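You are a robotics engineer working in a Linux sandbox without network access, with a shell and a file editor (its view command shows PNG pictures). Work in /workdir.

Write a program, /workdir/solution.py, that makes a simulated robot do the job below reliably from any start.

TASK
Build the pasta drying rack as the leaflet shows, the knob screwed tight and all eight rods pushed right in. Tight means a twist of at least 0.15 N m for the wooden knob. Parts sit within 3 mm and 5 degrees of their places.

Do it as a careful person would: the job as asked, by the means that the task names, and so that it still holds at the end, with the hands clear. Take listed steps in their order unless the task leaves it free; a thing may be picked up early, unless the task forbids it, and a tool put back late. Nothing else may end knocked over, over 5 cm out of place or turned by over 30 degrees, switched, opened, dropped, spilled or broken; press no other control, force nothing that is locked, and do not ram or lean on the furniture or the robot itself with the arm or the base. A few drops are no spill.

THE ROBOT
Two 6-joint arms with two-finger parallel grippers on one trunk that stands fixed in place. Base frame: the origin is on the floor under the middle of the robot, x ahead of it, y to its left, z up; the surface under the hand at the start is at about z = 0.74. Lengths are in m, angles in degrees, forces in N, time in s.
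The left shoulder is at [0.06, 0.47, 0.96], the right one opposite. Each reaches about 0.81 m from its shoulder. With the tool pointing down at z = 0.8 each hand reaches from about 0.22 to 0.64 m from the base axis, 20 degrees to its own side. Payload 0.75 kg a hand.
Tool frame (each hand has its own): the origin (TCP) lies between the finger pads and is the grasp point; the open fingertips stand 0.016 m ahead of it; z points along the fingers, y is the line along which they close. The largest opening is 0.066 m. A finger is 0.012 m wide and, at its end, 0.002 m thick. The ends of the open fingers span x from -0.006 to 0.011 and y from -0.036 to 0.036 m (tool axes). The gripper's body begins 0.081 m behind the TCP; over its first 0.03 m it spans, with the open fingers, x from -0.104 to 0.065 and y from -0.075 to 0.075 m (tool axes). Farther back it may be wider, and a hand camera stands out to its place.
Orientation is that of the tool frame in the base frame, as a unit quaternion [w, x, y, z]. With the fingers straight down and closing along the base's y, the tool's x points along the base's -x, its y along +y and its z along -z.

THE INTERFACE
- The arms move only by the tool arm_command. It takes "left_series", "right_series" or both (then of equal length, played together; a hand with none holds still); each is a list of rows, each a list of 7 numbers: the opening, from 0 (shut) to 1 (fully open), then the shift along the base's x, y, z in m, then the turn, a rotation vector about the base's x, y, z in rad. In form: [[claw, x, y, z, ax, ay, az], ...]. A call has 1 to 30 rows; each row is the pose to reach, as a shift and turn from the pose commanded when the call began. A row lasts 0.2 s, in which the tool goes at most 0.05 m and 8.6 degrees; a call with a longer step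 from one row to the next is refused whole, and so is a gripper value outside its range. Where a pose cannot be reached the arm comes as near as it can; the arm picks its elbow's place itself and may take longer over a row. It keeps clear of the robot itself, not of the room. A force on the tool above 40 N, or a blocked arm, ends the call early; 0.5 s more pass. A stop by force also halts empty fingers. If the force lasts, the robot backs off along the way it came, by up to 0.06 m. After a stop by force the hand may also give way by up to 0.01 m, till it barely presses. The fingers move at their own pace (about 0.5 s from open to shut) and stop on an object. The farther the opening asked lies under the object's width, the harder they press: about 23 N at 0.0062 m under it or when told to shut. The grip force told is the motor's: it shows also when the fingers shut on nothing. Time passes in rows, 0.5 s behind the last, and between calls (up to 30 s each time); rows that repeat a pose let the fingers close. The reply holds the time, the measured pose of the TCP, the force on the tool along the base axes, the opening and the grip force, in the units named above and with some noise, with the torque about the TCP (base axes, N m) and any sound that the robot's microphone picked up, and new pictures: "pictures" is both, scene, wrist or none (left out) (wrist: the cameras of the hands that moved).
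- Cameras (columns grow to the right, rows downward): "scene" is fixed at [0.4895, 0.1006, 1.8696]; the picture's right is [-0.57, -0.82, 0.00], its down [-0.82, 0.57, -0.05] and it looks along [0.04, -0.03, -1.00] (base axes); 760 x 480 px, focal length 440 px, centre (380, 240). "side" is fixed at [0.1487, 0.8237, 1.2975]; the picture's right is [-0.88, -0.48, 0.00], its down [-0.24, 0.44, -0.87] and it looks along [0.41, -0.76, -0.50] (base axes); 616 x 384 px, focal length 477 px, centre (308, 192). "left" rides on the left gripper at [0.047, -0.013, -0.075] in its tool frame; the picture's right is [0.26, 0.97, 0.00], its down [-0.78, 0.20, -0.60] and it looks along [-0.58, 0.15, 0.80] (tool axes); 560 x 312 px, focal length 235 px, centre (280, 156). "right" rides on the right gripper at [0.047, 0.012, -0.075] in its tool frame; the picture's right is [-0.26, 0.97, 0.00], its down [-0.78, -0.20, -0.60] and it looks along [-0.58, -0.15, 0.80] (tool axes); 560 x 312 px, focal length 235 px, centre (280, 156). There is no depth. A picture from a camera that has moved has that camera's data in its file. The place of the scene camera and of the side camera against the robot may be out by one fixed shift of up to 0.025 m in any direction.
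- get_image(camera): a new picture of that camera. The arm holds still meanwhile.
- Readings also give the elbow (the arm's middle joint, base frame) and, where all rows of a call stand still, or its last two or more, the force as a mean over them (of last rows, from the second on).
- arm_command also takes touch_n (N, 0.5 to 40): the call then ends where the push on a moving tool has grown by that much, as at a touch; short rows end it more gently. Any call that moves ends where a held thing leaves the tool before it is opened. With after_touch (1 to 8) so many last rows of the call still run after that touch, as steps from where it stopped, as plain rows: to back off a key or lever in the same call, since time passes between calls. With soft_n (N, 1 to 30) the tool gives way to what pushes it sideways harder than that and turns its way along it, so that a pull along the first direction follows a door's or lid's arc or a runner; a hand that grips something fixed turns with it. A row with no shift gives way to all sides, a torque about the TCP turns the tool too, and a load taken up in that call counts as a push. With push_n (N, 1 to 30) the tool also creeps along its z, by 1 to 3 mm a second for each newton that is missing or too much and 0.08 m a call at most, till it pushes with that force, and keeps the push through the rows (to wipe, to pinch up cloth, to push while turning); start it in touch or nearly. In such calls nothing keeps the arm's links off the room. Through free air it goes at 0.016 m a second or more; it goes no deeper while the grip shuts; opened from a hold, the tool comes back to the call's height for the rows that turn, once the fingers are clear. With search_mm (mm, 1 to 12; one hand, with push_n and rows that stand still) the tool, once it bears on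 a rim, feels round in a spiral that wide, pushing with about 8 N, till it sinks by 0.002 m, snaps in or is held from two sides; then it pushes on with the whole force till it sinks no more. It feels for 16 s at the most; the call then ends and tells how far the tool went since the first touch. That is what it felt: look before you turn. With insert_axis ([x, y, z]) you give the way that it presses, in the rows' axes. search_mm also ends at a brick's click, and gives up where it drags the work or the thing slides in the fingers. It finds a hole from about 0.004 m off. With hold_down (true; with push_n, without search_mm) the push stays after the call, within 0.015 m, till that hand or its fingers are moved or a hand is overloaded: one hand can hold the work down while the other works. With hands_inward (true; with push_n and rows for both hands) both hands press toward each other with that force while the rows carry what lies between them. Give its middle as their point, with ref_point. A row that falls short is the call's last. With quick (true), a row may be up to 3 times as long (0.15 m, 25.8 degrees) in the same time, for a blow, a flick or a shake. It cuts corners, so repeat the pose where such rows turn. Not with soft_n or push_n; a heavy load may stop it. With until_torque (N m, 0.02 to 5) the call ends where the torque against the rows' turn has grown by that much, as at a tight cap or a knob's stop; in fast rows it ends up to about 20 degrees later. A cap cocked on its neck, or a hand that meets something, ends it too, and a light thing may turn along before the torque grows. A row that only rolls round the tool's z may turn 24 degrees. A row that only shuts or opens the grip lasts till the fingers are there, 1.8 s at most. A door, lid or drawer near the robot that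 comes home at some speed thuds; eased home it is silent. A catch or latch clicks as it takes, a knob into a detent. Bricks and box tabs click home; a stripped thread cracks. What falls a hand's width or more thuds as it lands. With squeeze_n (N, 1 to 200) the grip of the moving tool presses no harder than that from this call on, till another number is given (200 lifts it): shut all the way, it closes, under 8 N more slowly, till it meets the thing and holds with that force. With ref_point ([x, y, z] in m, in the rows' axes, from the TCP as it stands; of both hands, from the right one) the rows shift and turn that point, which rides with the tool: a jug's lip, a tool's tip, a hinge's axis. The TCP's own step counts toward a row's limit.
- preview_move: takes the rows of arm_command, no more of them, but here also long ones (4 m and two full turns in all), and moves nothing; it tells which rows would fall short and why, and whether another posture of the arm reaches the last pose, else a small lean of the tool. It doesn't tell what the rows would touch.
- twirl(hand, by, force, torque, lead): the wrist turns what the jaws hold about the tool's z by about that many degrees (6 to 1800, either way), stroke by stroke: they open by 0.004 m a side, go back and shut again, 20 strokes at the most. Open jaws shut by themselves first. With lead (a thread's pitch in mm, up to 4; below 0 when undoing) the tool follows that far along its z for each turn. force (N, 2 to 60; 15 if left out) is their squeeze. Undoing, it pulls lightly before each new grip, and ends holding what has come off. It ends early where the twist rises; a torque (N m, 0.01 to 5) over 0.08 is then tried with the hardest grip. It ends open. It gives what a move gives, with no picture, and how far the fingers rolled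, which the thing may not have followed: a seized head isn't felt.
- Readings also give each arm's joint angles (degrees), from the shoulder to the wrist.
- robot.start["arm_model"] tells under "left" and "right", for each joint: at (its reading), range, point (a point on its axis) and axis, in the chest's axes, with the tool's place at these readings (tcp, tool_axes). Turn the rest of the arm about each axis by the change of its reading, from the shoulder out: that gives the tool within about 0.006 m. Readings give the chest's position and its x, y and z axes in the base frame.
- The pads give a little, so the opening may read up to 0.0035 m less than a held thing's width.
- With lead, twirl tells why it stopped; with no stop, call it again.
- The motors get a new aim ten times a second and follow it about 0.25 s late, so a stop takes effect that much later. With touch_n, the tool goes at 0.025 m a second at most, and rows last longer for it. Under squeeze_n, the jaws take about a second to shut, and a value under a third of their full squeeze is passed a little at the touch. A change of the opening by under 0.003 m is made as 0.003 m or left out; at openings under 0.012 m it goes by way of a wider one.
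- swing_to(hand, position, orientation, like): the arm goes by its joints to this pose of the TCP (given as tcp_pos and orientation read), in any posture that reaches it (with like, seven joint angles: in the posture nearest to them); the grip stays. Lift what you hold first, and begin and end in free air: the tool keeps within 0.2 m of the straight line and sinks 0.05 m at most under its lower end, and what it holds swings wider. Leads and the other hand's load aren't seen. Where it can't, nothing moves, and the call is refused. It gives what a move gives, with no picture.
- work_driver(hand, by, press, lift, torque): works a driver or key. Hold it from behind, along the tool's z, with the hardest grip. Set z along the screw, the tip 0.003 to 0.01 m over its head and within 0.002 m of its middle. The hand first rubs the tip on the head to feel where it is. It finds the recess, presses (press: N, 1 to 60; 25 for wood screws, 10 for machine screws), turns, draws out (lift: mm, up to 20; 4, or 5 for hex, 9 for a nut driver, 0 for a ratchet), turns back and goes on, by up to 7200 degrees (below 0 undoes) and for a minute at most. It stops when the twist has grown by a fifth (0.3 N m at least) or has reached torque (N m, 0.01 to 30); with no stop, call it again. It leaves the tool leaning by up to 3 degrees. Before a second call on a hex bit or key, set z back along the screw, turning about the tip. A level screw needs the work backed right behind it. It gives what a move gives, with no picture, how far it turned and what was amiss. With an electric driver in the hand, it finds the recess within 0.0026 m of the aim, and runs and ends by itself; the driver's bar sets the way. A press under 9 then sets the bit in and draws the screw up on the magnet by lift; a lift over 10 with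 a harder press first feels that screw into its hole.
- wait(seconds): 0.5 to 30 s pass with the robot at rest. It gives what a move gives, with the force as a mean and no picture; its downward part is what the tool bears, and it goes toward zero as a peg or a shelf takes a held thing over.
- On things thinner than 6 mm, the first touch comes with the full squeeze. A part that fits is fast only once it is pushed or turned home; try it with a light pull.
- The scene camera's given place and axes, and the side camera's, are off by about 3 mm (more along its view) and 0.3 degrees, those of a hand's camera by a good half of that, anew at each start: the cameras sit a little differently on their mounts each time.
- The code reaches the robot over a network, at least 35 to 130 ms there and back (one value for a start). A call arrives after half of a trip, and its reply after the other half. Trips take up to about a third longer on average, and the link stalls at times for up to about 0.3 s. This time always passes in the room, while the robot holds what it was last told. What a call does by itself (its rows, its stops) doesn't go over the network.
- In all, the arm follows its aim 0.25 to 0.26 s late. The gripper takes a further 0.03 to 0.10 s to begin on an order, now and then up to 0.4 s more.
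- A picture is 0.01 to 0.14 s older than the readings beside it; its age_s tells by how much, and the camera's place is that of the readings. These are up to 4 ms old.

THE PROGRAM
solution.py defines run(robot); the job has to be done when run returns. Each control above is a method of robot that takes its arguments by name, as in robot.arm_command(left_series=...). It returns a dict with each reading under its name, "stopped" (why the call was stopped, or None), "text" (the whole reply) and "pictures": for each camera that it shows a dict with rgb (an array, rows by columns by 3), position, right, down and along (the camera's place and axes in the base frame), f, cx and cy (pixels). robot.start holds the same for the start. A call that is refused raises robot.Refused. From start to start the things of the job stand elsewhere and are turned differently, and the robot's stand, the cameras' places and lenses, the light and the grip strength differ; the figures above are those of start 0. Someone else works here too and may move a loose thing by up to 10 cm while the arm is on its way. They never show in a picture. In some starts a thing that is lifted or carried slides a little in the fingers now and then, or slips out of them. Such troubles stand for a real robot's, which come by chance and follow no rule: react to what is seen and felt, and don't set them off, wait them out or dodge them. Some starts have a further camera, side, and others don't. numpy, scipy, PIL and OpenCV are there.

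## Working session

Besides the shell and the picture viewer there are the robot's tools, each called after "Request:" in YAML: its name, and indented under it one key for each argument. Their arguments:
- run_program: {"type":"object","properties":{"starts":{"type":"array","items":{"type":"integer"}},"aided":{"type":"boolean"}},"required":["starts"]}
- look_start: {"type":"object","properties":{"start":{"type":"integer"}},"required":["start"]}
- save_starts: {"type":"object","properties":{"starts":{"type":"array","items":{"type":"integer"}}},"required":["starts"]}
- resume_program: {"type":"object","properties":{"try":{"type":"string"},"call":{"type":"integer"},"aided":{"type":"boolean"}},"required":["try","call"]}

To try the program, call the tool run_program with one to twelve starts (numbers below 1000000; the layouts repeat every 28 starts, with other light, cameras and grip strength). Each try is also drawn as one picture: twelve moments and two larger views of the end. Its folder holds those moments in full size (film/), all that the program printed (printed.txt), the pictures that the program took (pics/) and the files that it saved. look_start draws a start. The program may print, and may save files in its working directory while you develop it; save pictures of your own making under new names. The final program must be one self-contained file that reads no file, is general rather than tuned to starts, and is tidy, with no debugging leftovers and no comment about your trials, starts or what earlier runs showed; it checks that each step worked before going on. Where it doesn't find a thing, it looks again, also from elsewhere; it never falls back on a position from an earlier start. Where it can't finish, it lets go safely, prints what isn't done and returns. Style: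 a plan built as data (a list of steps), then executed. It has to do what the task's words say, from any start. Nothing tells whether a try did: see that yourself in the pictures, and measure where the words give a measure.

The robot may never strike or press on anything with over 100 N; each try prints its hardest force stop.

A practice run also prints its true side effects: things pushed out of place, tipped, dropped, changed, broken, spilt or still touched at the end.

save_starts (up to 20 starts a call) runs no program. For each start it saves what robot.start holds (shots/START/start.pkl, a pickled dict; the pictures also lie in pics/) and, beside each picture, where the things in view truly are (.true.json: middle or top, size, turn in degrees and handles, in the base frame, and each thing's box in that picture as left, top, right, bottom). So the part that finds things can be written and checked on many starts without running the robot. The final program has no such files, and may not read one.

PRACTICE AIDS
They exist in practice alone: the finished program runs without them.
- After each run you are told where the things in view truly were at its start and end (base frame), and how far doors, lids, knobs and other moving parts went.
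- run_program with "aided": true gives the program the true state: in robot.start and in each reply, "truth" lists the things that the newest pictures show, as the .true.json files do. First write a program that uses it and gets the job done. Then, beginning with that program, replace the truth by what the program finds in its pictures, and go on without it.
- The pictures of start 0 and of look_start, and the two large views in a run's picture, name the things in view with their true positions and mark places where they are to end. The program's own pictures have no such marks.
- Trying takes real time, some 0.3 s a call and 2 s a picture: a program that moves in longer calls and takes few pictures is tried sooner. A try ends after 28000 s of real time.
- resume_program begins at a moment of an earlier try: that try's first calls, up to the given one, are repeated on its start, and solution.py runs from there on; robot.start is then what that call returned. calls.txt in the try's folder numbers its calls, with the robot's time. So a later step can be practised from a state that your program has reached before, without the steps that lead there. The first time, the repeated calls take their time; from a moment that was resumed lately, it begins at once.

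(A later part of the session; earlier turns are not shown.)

View /workdir/pics/m1.png

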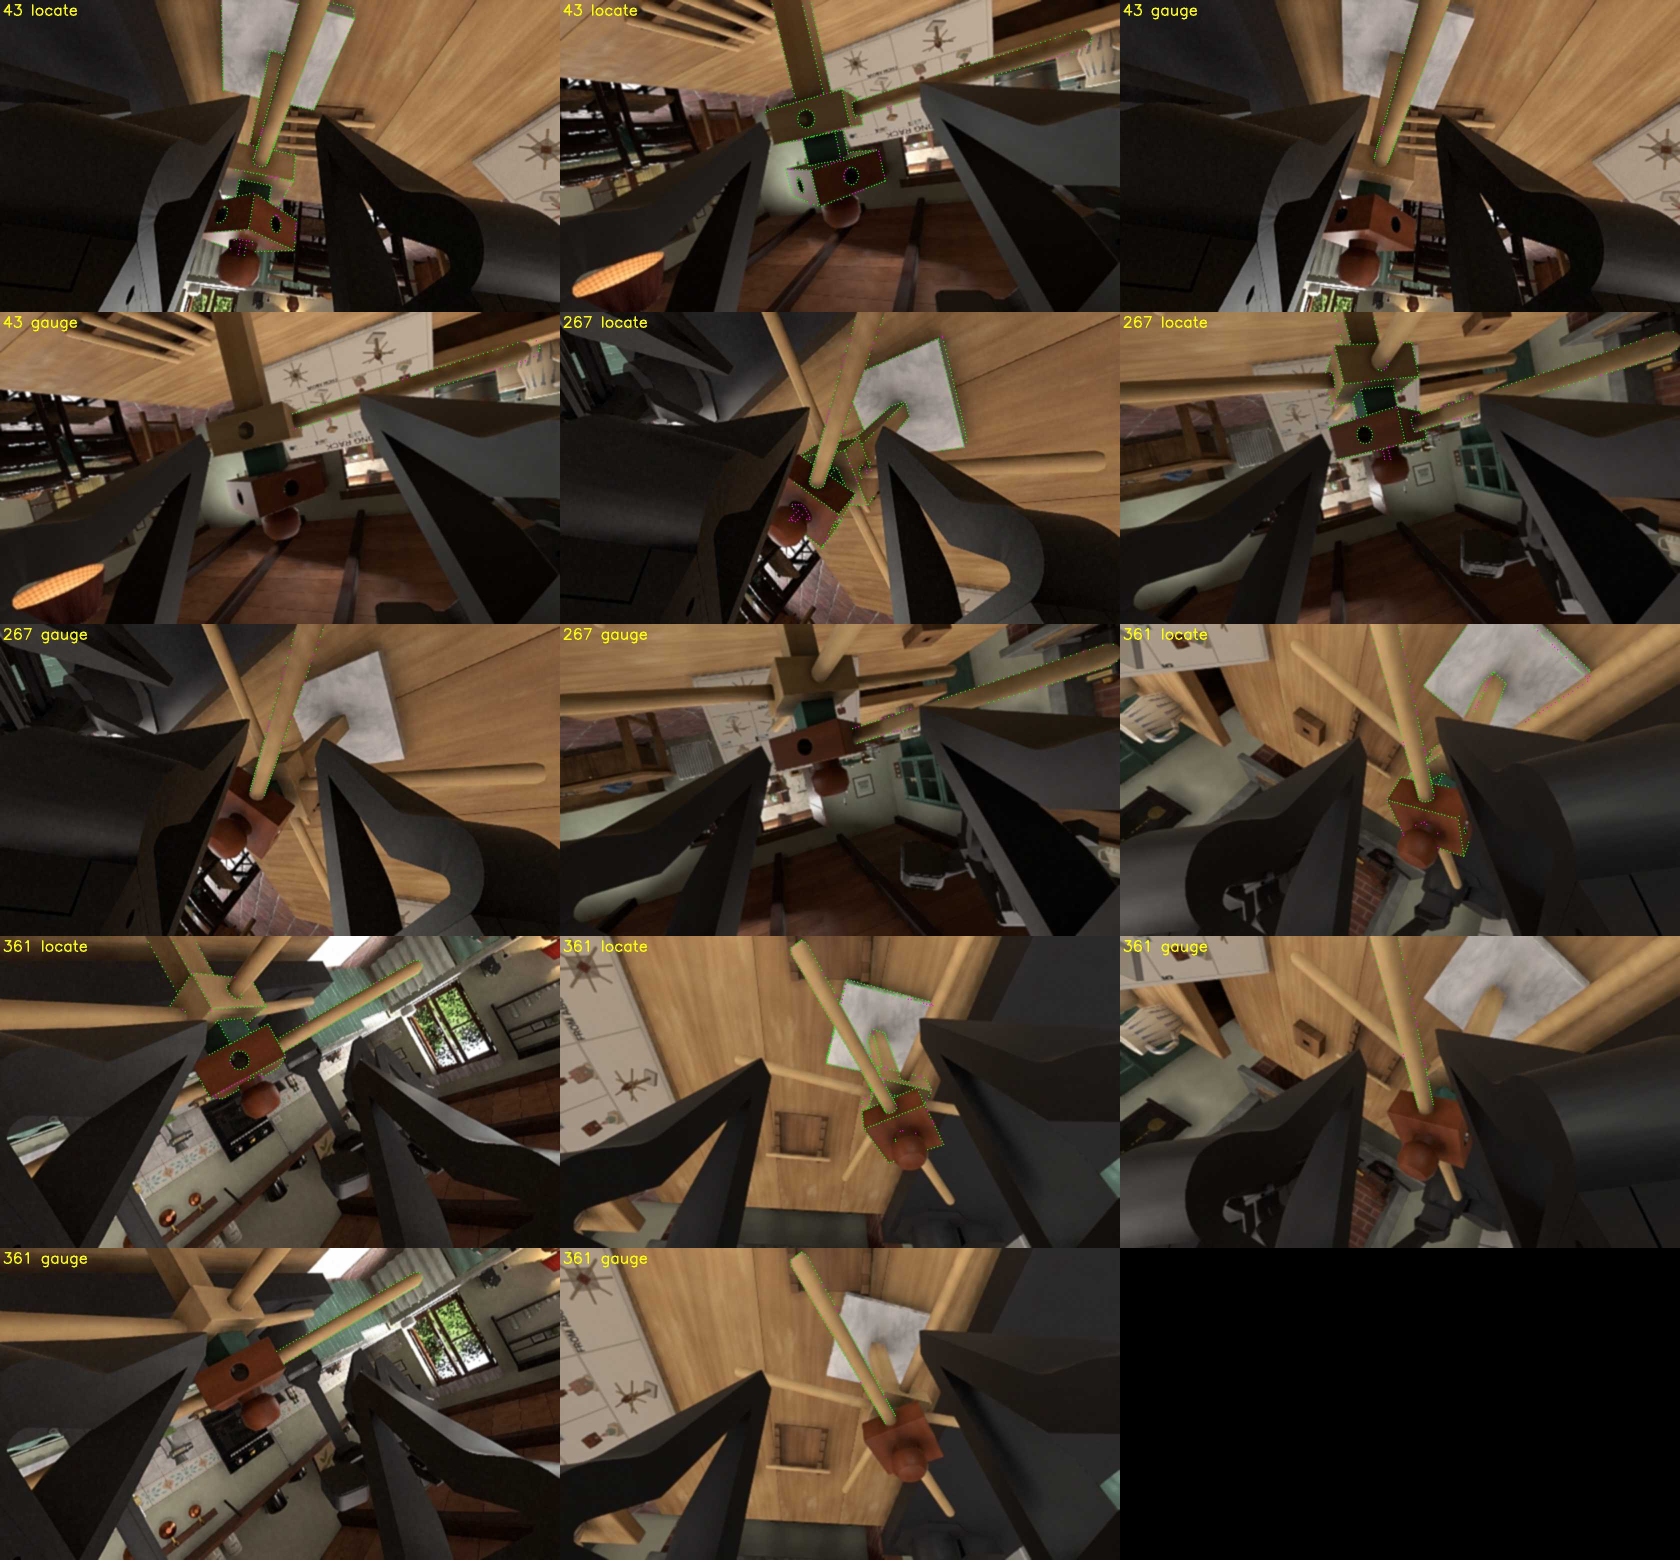

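```bash
cd /workdir; wc -l dev/src/*
```

```text
   116 dev/src/00_base.py
   246 dev/src/10_arm.py
   154 dev/src/20_shapes.py
   242 dev/src/30_fit.py
   173 dev/src/35_space.py
   223 dev/src/40_world.py
   135 dev/src/45_search.py
   114 dev/src/50_calibrate.py
   113 dev/src/55_lookout.py
   239 dev/src/60_hands.py
   318 dev/src/65_join.py
   261 dev/src/70_rack.py
     4 dev/src/90_run.py
  2338 total
```

```bash
cd /workdir; cat dev/src/00_base.py dev/src/10_arm.py
```

```text
import contextlib
import copy
import functools
import itertools

import cv2
import numpy as np
from scipy.spatial.transform import Rotation

DEG = np.pi / 180
EX, EY, UP = np.eye(3)
HANDS = ("left", "right")


class Trouble(Exception):
    """A step did not work."""


# ---------------------------------------------------------------- geometry

def rx(a):
    c, s = np.cos(a), np.sin(a)
    return np.array([[1, 0, 0], [0, c, -s], [0, s, c]])


def ry(a):
    c, s = np.cos(a), np.sin(a)
    return np.array([[c, 0, s], [0, 1, 0], [-s, 0, c]])


def rz(a):
    c, s = np.cos(a), np.sin(a)
    return np.array([[c, -s, 0], [s, c, 0], [0, 0, 1]])


def norm(v):
    return float(np.linalg.norm(v))


def unit(v):
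    v = np.asarray(v, float)
    return v / np.maximum(np.linalg.norm(v, axis=-1, keepdims=True), 1e-12)


def turn(vector):
    return cv2.Rodrigues(np.asarray(vector, float))[0]


def rotvec(rot):
    return Rotation.from_matrix(rot).as_rotvec()


def wrap(angle, period=2 * np.pi):
    return (angle + period / 2) % period - period / 2


def heading(v):
    return float(np.arctan2(v[1], v[0]))


def level_distance(a, b):
    return norm((a - b)[:2])


def skew(v):
    return np.array([[0, -v[2], v[1]], [v[2], 0, -v[0]], [-v[1], v[0], 0]])


class Pose:
    """A place p and axes R."""

    def __init__(self, p=(0, 0, 0), R=None):
        self.p = np.array(p, float)
        self.R = np.eye(3) if R is None else np.array(R, float)

    def __matmul__(self, other):
        return Pose(self.p + self.R @ other.p, self.R @ other.R)

    def __call__(self, points):
        return np.asarray(points, float) @ self.R.T + self.p

    def local(self, points):
        return (np.asarray(points, float) - self.p) @ self.R

    def inv(self):
        return Pose(-self.p @ self.R, self.R.T)

    def shifted(self, shift):
        return Pose(self.p + shift, self.R)

    def swung(self, pivot, vector):
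        """Turned about the pivot by the rotation vector."""
        return Pose(pivot + turn(vector) @ (self.p - pivot), turn(vector) @ self.R)

    def nudged(self, step):
        """Shifted and turned along its own axes."""
        return self @ Pose(step[:3], turn(step[3:]))

    def step_to(self, other):
        return np.r_[self.local(other.p), rotvec(self.R.T @ other.R)]

    def towards(self, other, share):
        return self.nudged(self.step_to(other) * share)

    @property
    def yaw(self):
        return heading(self.R[:, 0])

    @property
    def lean(self):
        return float(np.arccos(np.clip(self.R[2, 2], -1, 1)))


def tool_axes(azimuth, tilt, roll=0.0):
    """Fingers tilted from straight down towards the azimuth; roll 0 has the camera below."""
    return rz(azimuth) @ ry(np.pi - tilt) @ rz(roll)


# ---------------------------------------------------------------- the arms

MOVING_JOINTS = [0, 1, 3, 4, 5, 6]
FULL_OPENING = 0.066
STIFFNESS = np.array([160, 265, 300, 70, 130, 20])


class Chain:
    """Kinematics of one arm, from the robot's own arm model."""

    def __init__(self, start, hand):
        model = start["arm_model"][hand]
        points = np.array(model["point"]) + np.round(start["chest position"], 3)
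        self.shoulder = points[1]
        self.sense = model["axis"][0][2]
        upper = points[3] - points[1]
        self.upper = norm(upper)
        self.fore = norm(points[5] - points[3])
        self.hand = norm(np.array(model["tcp"]) - model["point"][5])
        self.crook = np.arcsin(upper[:2] @ rz(self.sense * model["at"][0] * DEG)[:2, 0] / self.upper)
        self.crook -= model["at"][1] * DEG
        self.low, self.high = np.array(model["range"])[MOVING_JOINTS].T * DEG

    def frames(self, q):
        """The tool's pose, a point on each joint's axis, and the axes."""
        waist = rz(self.sense * q[0])
        elbow = self.shoulder + waist @ ry(q[1] + self.crook)[:, 2] * self.upper
        fore = waist @ ry(q[1] + q[2])
        wrist = elbow + fore[:, 2] * self.fore
        rolled = fore @ rz(self.sense * q[3])
        R = rolled @ ry(q[4]) @ rz(self.sense * q[5])
        points = np.array([self.shoulder, self.shoulder, elbow, wrist, wrist, wrist])
        axes = np.array([self.sense * UP, waist[:, 1], waist[:, 1], self.sense * fore[:, 2],
                         rolled[:, 1], self.sense * R[:, 2]])
        return Pose(wrist + R[:, 2] * self.hand, R), points, axes

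    def pose(self, q):
        return self.frames(q)[0]

    def jacobian(self, q, point):
        _, points, axes = self.frames(q)
        return np.hstack([np.cross(axes, point - points), axes]).T

    def posture(self, pose):
        """The joint angles that reach the pose with the elbow up and the wrist bent forward; or None."""
        wrist = pose.p - pose.R[:, 2] * self.hand - self.shoulder
        reach = norm(wrist)
        if not 0.1 < reach < self.upper + self.fore - 0.002:
            return None
        azimuth = heading(wrist)
        slope = np.arccos(wrist[2] / reach)
        upper = slope - np.arccos((self.upper ** 2 + reach ** 2 - self.fore ** 2) / (2 * self.upper * reach))
        fore = slope + np.arccos((self.fore ** 2 + reach ** 2 - self.upper ** 2) / (2 * self.fore * reach))
        M = (rz(azimuth) @ ry(fore)).T @ pose.R
        q = np.array([self.sense * azimuth, upper - self.crook, fore - upper + self.crook,
                      self.sense * np.arctan2(M[1, 2], M[0, 2]), np.arccos(np.clip(M[2, 2], -1, 1)),
                      self.sense * np.arctan2(M[2, 1], -M[2, 0])])
        return q if np.all(q > self.low) and np.all(q < self.high) else None

    def slack(self, q):
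        """How far each joint sags under the arm's weight, and half the width of its friction band."""
        pose, points, axes = self.frames(q)
        centres = np.array([0.3 * points[1] + 0.7 * points[2], (points[2] + points[3]) / 2,
                            points[3] + 0.09 * pose.R[:, 2]])
        weights = np.outer([7.8, 6.9, 8.8], -UP)
        shoulder = np.cross(centres - points[1], weights).sum(0) @ axes[1]
        elbow = np.cross(centres[1:] - points[2], weights[1:]).sum(0) @ axes[2]
        sag = np.array([0, 0.19 * shoulder, 0.09 * elbow, 0, 0.05, 0])
        band = np.array([0.17, 0.6 + 0.08 * abs(shoulder), 0.45, 0.42, 0.25, 0.35])
        return sag * DEG, band * DEG


class Arm:
    """One arm, moved in true coordinates: its joints' zero errors, sag and friction are allowed for."""

    def __init__(self, link, hand):
        self.link, self.name = link, hand
        self.chain = Chain(link.reading, hand)
        self.zero = np.zeros(6)
        self.shift = np.zeros(3)
        self.trim = {1: np.zeros(6), -1: np.zeros(6)}
        self.command = self.read_pose()
        self.grip = 1.0
        self.force = np.zeros(3)
        self.aim = self.q

    def read(self, what):
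        return np.array(self.link.reading[f"{self.name}_{what}"], float)

    def read_q(self):
        q = self.read("joint angles")[MOVING_JOINTS] * DEG
        place = self.read("tcp_pos")
        J = self.chain.jacobian(q, place)[:3]
        return q + J.T @ np.linalg.solve(J @ J.T + 0.01 * np.eye(3), place - self.chain.pose(q).p)

    def read_pose(self):
        return self.chain.pose(self.read_q())

    @property
    def q(self):
        return self.read_q() + self.zero

    @property
    def pose(self):
        return self.tool(self.q)

    @property
    def target(self):
        return self.tool(self.aim)

    @property
    def opening(self):
        return float(self.read("opening"))

    def tool(self, q):
        return self.chain.pose(q).shifted(self.shift)

    def correct(self, errors):
        """Takes in newly found errors of the joints' zeros and of the arm's place."""
        self.zero, self.aim, self.shift = self.zero + errors[:6], self.aim + errors[:6], self.shift + errors[6:]

    def rest(self):
        """Takes where the arm is as where it should be."""
        self.force, self.aim = np.zeros(3), self.q
        pose, like = self.chain.pose(self.lead(self.aim, np.zeros(6))), np.insert(self.read_q() / DEG, 2, 0.0)
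        x, y, z, w = Rotation.from_matrix(pose.R).as_quat().tolist()
        try:
            self.link.call("swing_to", hand=self.name, position=pose.p.tolist(), orientation=[w, x, y, z], like=like.tolist())
            self.command = pose
        except Trouble:
            self.command = self.read_pose()

    def posture(self, pose):
        return self.chain.posture(pose.shifted(-self.shift))

    def solve(self, pose):
        q = self.posture(pose)
        if q is None:
            raise Trouble(f"the {self.name} hand cannot reach there")
        return q

    def lead(self, q, way):
        """The joint command that brings the joints to q when they come in the given directions."""
        sag, band = self.chain.slack(q)
        trim = np.where(way > 0, self.trim[1], np.where(way < 0, self.trim[-1], (self.trim[1] + self.trim[-1]) / 2))
        strain = self.force @ self.chain.jacobian(q, self.chain.pose(q).p)[:3] / STIFFNESS if self.force.any() else 0
        return q - self.zero - sag + way * band + trim + strain

    def send(self, commands, **options):
        """Plays joint commands as rows, in as many calls as they need; tells whether a torque ended them."""
        rows, last = [], self.command
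        for pose in map(self.chain.pose, commands):
            step = last.step_to(pose)
            rolling = norm(step[:3]) < 1e-6 and norm(step[3:5]) < 1e-6
            count = int(max(norm(step[:3]) / 0.048, norm(step[3:]) / ((23 if rolling else 8.3) * DEG))) + 1
            rows += [last.towards(pose, (i + 1) / count) for i in range(count)]
            last = pose
        while rows:
            part, rows = rows[:30], rows[30:]
            series = [[self.grip, *(pose.p - self.command.p), *rotvec(pose.R @ self.command.R.T)] for pose in part]
            stop = self.link.call("arm_command", **{self.name + "_series": np.array(series).tolist()}, **options)["stopped"]
            self.command = part[-1]
            if stop:
                self.rest()
                if "torque" in stop and options:
                    return True
                raise Trouble(f"the {self.name} arm was {stop}")
        return False

    def follow(self, path, free=True):
        """Goes through the true joint angles of the path and comes to rest inside the friction band."""
        commands, way, last = [], np.zeros(6), self.q if free else self.aim
        turned = last
        for q in path:
            ahead = np.where(np.abs(q - last) > 0.03 * DEG, np.sign(q - last), way)
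            turned, way, last = np.where(ahead == way, turned, last), ahead, q
            commands.append(self.lead(q, way))
        self.aim = path[-1]
        self.send(commands + commands[-1:] * 2 + [self.lead(self.aim, np.zeros(6))])
        servo_log(self, path, way, turned, free)
        miss = np.clip(self.aim - self.q, -0.5 * DEG, 0.5 * DEG) * free * (np.abs(self.aim - turned) > 0.7 * DEG)
        for side in (1, -1):
            self.trim[side] = np.clip(self.trim[side] + 0.4 * miss * (way == side), -0.7 * DEG, 0.7 * DEG)

    def line(self, pose, pace):
        """Joint angles along the straight way to the pose."""
        begin = self.target
        step = begin.step_to(pose)
        count = int(max(norm(step[:3]) / pace, norm(step[3:]) / (pace * 5))) + 1
        path = [self.solve(begin.towards(pose, (i + 1) / count)) for i in range(count)]
        if np.abs(np.diff([self.aim] + path, axis=0)).max() > 45 * DEG:
            raise Trouble(f"the {self.name} arm cannot go straight there")
        return path

    def glide(self, pose, pace=0.01):
        self.force = np.zeros(3)
        self.follow(self.line(pose, pace))

    def press(self, pose, force=(0, 0, 0), pace=0.003):
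        """Glides while in touch with something, leaning on it with the force."""
        self.force = np.array(force, float)
        self.follow(self.line(pose, pace), free=False)

    def settle(self, pose, within, way=None, point=(0, 0, 0), tries=4):
        """Comes to the pose along the way, with a new run-up while the tool's point ends too far to the side."""
        run_up = -0.015 * pose.R[:, 2] if way is None else 0.008 * UP - 0.015 * way
        way = pose.R[:, 2] if way is None else way
        for attempt in range(tries):
            if attempt or norm(self.target.p - pose.p) < 0.008:
                self.glide(pose.shifted(run_up))
            self.glide(pose, 0.005)
            miss = self.pose(point) - pose(point)
            if norm(np.cross(miss, way)) < within and abs(miss @ way) < 2.5 * within:
                break
        note("settle", attempt, miss * 1e3)

    def roll(self, angle, pace, **options):
        """Turns the last joint alone to the angle; tells whether a torque ended the turn."""
        way = np.r_[np.zeros(5), np.sign(angle - self.aim[5])]
        angles = np.linspace(self.aim[5], angle, int(abs(angle - self.aim[5]) / pace) + 2)[1:]
        path = [np.r_[self.aim[:5], each] for each in angles]
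        self.aim = path[-1]
        return self.send([self.lead(q, way) for q in path], **options)

    def set_opening(self, width):
        self.grip = float(np.clip(width / FULL_OPENING, 0, 1))
        if self.link.call("arm_command", **{self.name + "_series": [[self.grip, 0, 0, 0, 0, 0, 0]] * 2})["stopped"]:
            self.rest()


class Link:
    """The robot, with its newest readings."""

    def __init__(self, robot):
        self.robot = robot
        self.reading = dict(robot.start)

    def call(self, control, **arguments):
        try:
            reply = getattr(self.robot, control)(**arguments)
        except self.robot.Refused as refusal:
            raise Trouble(f"{control} was refused: {refusal}") from None
        self.reading.update(reply)
        return reply
```

```bash
cd /workdir; cat dev/src/60_hands.py
```

```text
# ---------------------------------------------------------------- choosing grasps and postures

WIDTHS = {"post": 2 * POST_HALF, "pale hub": 2 * HUB_HALF, "dark hub": 2 * HUB_HALF, "spacer": 2 * SPACER_HALF,
          "knob": 0.032, "rod": 2 * ROD_RADIUS}
GRIP_POINTS = {"post": (0.08, 0.115, 0.148), "pale hub": (HUB_HEIGHT / 2,), "dark hub": (HUB_HEIGHT / 2,),
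               "spacer": (SPACER_HEIGHT / 2,), "knob": (0.021,), "rod": (-0.025, 0.0, 0.025)}
STRETCHES = {"post": [(0, 0, 0), (3, 9, 0), (3, -9, 0), (6, 18, 0), (6, -18, 0)],
             "spacer": [(0, 0, 0), (3, 15, 0), (3, -15, 0)], "knob": [(0, 0, 0), (1, 0, 0.004), (3, 0, 0.007)],
             "pale hub": [(0, 0, 0), (1, 0, 0.011), (3, 0, 0.021)], "dark hub": [(0, 0, 0), (1, 0, 0.011), (3, 0, 0.021)]}
HOOKING = {"foot": (FOOT_HEIGHT - 0.009, 10, 13), "pale hub": (HUB_HEIGHT - 0.006, 4, 3), "dark hub": (HUB_HEIGHT - 0.006, 4, 3)}
STAND_OFF = 0.055
POST_LEAN = 1.9 * DEG


def open_for(thing):
    return min(FULL_OPENING, WIDTHS[thing.kind] + (0.02 if thing.kind == "rod" else 0.035))


def backed(tool, distance):
    return tool.shifted(-distance * tool.R[:, 2])


def grasps(thing):
    """Poses of the tool, in the thing's axes, that close the fingers level on it, each with a cost."""
    pose, axis = thing.pose, thing.pose.R[:, 2]
    if thing.kind not in ("rod", "knob"):
        across = [side * pose.R[:, i] for side in (1, -1) for i in (0, 1) if abs(pose.R[2, i]) < 0.5]
    elif abs(axis[2]) > 0.9:
        across = [rz(angle * DEG)[:, 0] for angle in range(0, 360, 15)]
    else:
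        across = [side * unit(np.cross(UP, axis)) for side in (1, -1)]
    for square_on, height, tilt, (cost, twist, short) in itertools.product(
            across, GRIP_POINTS[thing.kind], np.arange(-90, 91, 5), STRETCHES.get(thing.kind, [(0, 0, 0)])):
        y = rz(twist * DEG) @ square_on
        ahead = unit(np.cross(y, UP))
        z = ahead * np.sin(tilt * DEG) - UP * np.cos(tilt * DEG)
        z = unit(z - y * (y @ z))
        tool = backed(Pose(pose((0, 0, height)) - short * np.sign(tilt) * ahead, np.c_[np.cross(y, z), y, z]), GRIP_DEPTH)
        floor = TABLE + (0.0075 if thing.kind == "rod" and pose.p[2] > TABLE + 0.013 else 0.0035)
        lowest = tool([(x, 0, 0.02) for x in (-0.006, 0.006)] + [(x, 0, 0.008) for x in (-0.012, 0.012)])[:, 2].min()
        if tilt % 10 == 0 or 30 < abs(tilt) < 60:
            yield cost, pose.inv() @ tool.shifted(max(0, floor - lowest) * UP)


def squared(kind, place):
    """A thing's place in the tool once the closing fingers have centred it and turned it flat against them."""
    y = place.R[1]
    flat = unit(y * (1, 1, 0)) if kind in ("rod", "knob") else np.sign(y) * (np.abs(y) == np.abs(y).max())
    centre = place.local(GRIP_DEPTH * UP)[2] * UP
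    R = place.R @ turn(np.cross(flat, y))
    return Pose(place(centre) * (1, 0, 1) - R @ centre, R)


def before(thing, tool, distance):
    """The tool that far from the thing on its way there, which is a steep way for what lies on the table."""
    away = -tool.R[:, 2]
    if thing.pose.p[2] < TABLE + 0.025:
        away = unit(away * (1, 1, 0) + UP * max(away[2], 1.7 * norm(away[:2])))
    return tool.shifted(distance * away)


def pick_tools(thing, grasp):
    """The tool's poses before, at and after the pick."""
    tool = thing.pose @ grasp
    return [before(thing, tool, STAND_OFF), tool] + [tool.shifted(0.05 * UP)] * (thing.carrier is None)


def hook_tool(arm, thing, point):
    """The steepest pose with the shut fingertips in the thing's hole when the thing is at the point; or None."""
    for tilt in np.arange(0, 56, 2) * DEG:
        R = tool_axes(heading(point - arm.chain.shoulder), tilt)
        tool = Pose(point + HOOKING[thing.kind][0] * UP - R @ (0.007 * np.sin(tilt), 0, 0.021), R)
        q = arm.posture(tool)
        if q is not None and abs(q[3]) < 1 and q[2] > 42 * DEG and q[1] < 67 * DEG:
            return tool
    return None


class Joint:
    """Where a thing goes: its possible seats on a carrier, the mouth, the way in and how far it goes."""

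    def __init__(self, carrier, seats, mouth, way, depth, tilt=None, witnesses=()):
        self.carrier, self.seats, self.depth, self.tilt = carrier, seats, depth, tilt
        self.mouth, self.way = np.array(mouth, float), np.array(way, float)
        self.witnesses = list(witnesses) or [carrier]
        self.level = abs(self.inward[2]) < 0.5

    @property
    def inward(self):
        return self.carrier.pose.R @ self.way

    @property
    def opening(self):
        return self.carrier.pose(self.mouth)

    def beyond(self, course):
        """How far the carrier has been pushed past where the course has it."""
        return (self.carrier.pose.p - course.carrier.pose.p) @ course.inward

    def tool(self, seat, grasp, short=0.0):
        """The tool's pose when the thing is that far short of its seat."""
        return (self.carrier.pose @ seat @ grasp).shifted(-short * self.inward)

    def tools(self, seat, grasp):
        home = self.tool(seat, grasp)
        return [self.tool(seat, grasp, self.depth + 0.024), home, backed(home, 0.04)]

    def tip(self, seat):
        """The point of the thing that goes in first, in its own axes."""
        return seat.local(self.mouth + self.depth * self.way)

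    def misfit(self, thing, seat):
        """How far the thing is short of its seat, how far its tip is off to the side, and its slant."""
        wanted = self.carrier.pose @ seat
        miss = thing.pose(self.tip(seat)) - wanted(self.tip(seat))
        slant = rotvec(thing.pose.R @ wanted.R.T)
        if thing.kind in ("rod", "knob"):
            slant = np.cross(thing.pose.R[:, 2], wanted.R[:, 2])
        return -miss @ self.inward, norm(np.cross(miss, self.inward)), norm(slant)

    def course(self, lift=0.0):
        """The joint as it lies under the push: a level push leans the post as far as its socket lets it."""
        if not self.level:
            return self
        hub, post, way = self.carrier.pose, self.carrier.carrier.pose, unit(self.inward * (1, 1, 0))
        corner = np.abs(way @ post.R[:, :2]).sum()
        lean = (corner * POST_LEAN - way @ post.R[:, 2]) * np.cross(UP, way)
        leaned = hub.swung(post.p + corner * POST_HALF * way, lean).shifted(lift * UP)
        give = (leaned(self.mouth) - hub(self.mouth)) @ way
        return Joint(Thing(self.carrier.name, leaned), self.seats, self.mouth - give * self.way, self.way, self.depth + give)

    def dislike(self, tool):
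        """How badly the hand's own camera sees the joint."""
        if self.level:
            x, _, z = tool.local(self.carrier.pose(self.mouth + self.depth * self.way))
            return min(3.0, ((np.arctan2(0.047 - x, z + 0.075) - 45 * DEG) / (20 * DEG)) ** 2)
        return 0.0 if self.tilt is None else ((np.arctan2(-tool.R[2, 0], -tool.R[2, 2]) - self.tilt) / (25 * DEG)) ** 2

    def bad_side(self, direction):
        """How badly the joint is seen from the direction."""
        return ((np.arcsin(-direction @ self.inward) - 20 * DEG) / (22 * DEG)) ** 2


class Planner:
    """Chooses how to hold things and from where to watch; 'whim' varies the choice after a mishap."""

    def __init__(self, world):
        self.world, self.whim, self.random = world, 0.0, np.random.default_rng(2)

    def chance(self):
        return self.whim * self.random.random()

    def seat(self, space, joint, grasp, limit=40.0, least=0.0015):
        """The cheapest (cost, seat, joint angles) for a thing held like this; or None."""
        best = None
        for seat in joint.seats:
            tools = joint.tools(seat, grasp)
            dislike = joint.dislike(tools[1]) + self.chance()
            rated = dislike < limit and space.rate(tools, least, limit - dislike)
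            if rated:
                limit = rated[0] + dislike
                best = limit, seat, rated[1]
        return best

    def grasp(self, thing, joint, arms, limit=25.0):
        """The cheapest (cost, arm, grasp) that suits the pick and, if one is given, the joint; or None."""
        best = None
        for arm in arms:
            space = self.world.space(arm, [thing], open_for(thing), other_at=[])
            picks = [(cost, space.rate(pick_tools(thing, grasp), limit=limit - cost), grasp) for cost, grasp in grasps(thing)]
            picks = [(cost + rated[0] + self.chance(), grasp) for cost, rated, grasp in picks if rated]
            for cost, grasp in sorted(picks, key=lambda pick: pick[0]):
                held = squared(thing.kind, grasp.inv()).inv()
                seated = cost < limit and (self.seat(space, joint, held, limit - cost) if joint else [0.0])
                if seated:
                    limit = cost + seated[0]
                    best = limit, arm, grasp
        return best

    def grasp_at(self, thing, place, *conditions):
        """The cheapest grasp if the thing lay at the place."""
        was = thing.carrier, thing.place
        thing.carrier, thing.place = None, place
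        choice = self.grasp(thing, *conditions)
        thing.carrier, thing.place = was
        return choice

    def drag(self, thing, points, ignore=()):
        """The arm that can slide the thing through the points, and its joint angles above the first; or None."""
        for arm in sorted(self.world.arms.values(), key=lambda arm: max(norm(point - arm.chain.shoulder) for point in points)):
            tools = [hook_tool(arm, thing, point) for point in points]
            if all(tools):
                tools = [before(thing, tools[0], 0.07), *tools, before(thing, tools[-1], 0.07)]
                rated = self.world.space(arm, [thing, *ignore], 0.0, other_at=[]).rate(tools, 0.004)
                if rated:
                    return arm, rated[1][0]
        return None

    def vantage(self, watcher, joint, shown, other_at):
        """Joint angles from which the watcher's camera sees each (shape, pose, spot) round that spot; or None."""
        world, point, other = self.world, np.mean([spot for *_, spot in shown], 0), self.world.other(watcher)
        space, view = world.space(watcher, opening=FULL_OPENING, other_at=other_at), world.look(watcher.name)
        solids = arm_boxes(other, other_at[0], other.opening) + [
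            box for thing in world.things.values() if not thing.arm for box in placed(thing.pose, thing.shape.solids)]
        mount, choices = world.mounts[watcher.name], []
        for azimuth, tilt, roll, distance in itertools.product(range(-90, 91, 18), range(0, 61, 15), (0, 50, -50),
                                                               (0.06, 0.1, 0.15, 0.21)):
            R = tool_axes(heading(point - watcher.chain.shoulder) + azimuth * DEG, tilt * DEG, roll * DEG)
            tool = Pose(point - R @ (0.01 - 0.45 * distance, 0, distance), R)
            cost = joint.bad_side(unit(tool(mount.p) - point)) + (distance / 0.12) ** 2 + (roll / 100) ** 2
            cost += sum(8 * (not view.shows(view.project(spot, tool @ mount))) for *_, spot in shown)
            choices.append((cost + self.chance(), tool))
        best, limit = None, 30.0
        for cost, tool in sorted(choices, key=lambda choice: choice[0]):
            rated = cost < limit and space.rate([tool], 0.02, limit - cost)
            if rated:
                eye = tool @ mount
                for shape, pose, spot in shown:
                    points = pose(shape.outline(pose.local(eye.p), 0.02)[0])
                    points = points[np.linalg.norm(points - spot, axis=1) < 0.05]
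                    lost = hidden(eye.p, points, solids) | ~view.shows(view.project(points, eye))
                    cost += 6 * (lost.mean() if len(points) else 1)
                if cost + rated[0] < limit:
                    best, limit = rated[1][0], cost + rated[0]
        note("vantage", watcher.name, round(float(limit), 1))
        return best

    def free_places(self, thing, near, shunned=()):
        """Places on the table with room round them for the thing, the nearest to the point first."""
        world, resting = self.world, restings(thing.kind)[0]
        boxes = stacked(list(shunned) + FURNITURE[1:] + [box for other in world.things.values() if other is not thing
                                                         and not other.arm for box in placed(other.pose, other.shape.bulk)])
        low, high = sorted(rest.pose.p[1] for rest in world.all("rest"))
        places = [Pose((x, y, TABLE), rz(self.random.uniform(-np.pi, np.pi))) @ resting
                  for x in np.arange(0.28, 0.66, 0.025) for y in np.arange(low - 0.15, high + 0.15, 0.025)]
        rooms = [gaps_between(stacked(placed(place, thing.shape.bulk)), boxes).min() for place in places]
        return sorted((place for place, room in zip(places, rooms) if room > 0.055), key=lambda place: norm(place.p - near))
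```

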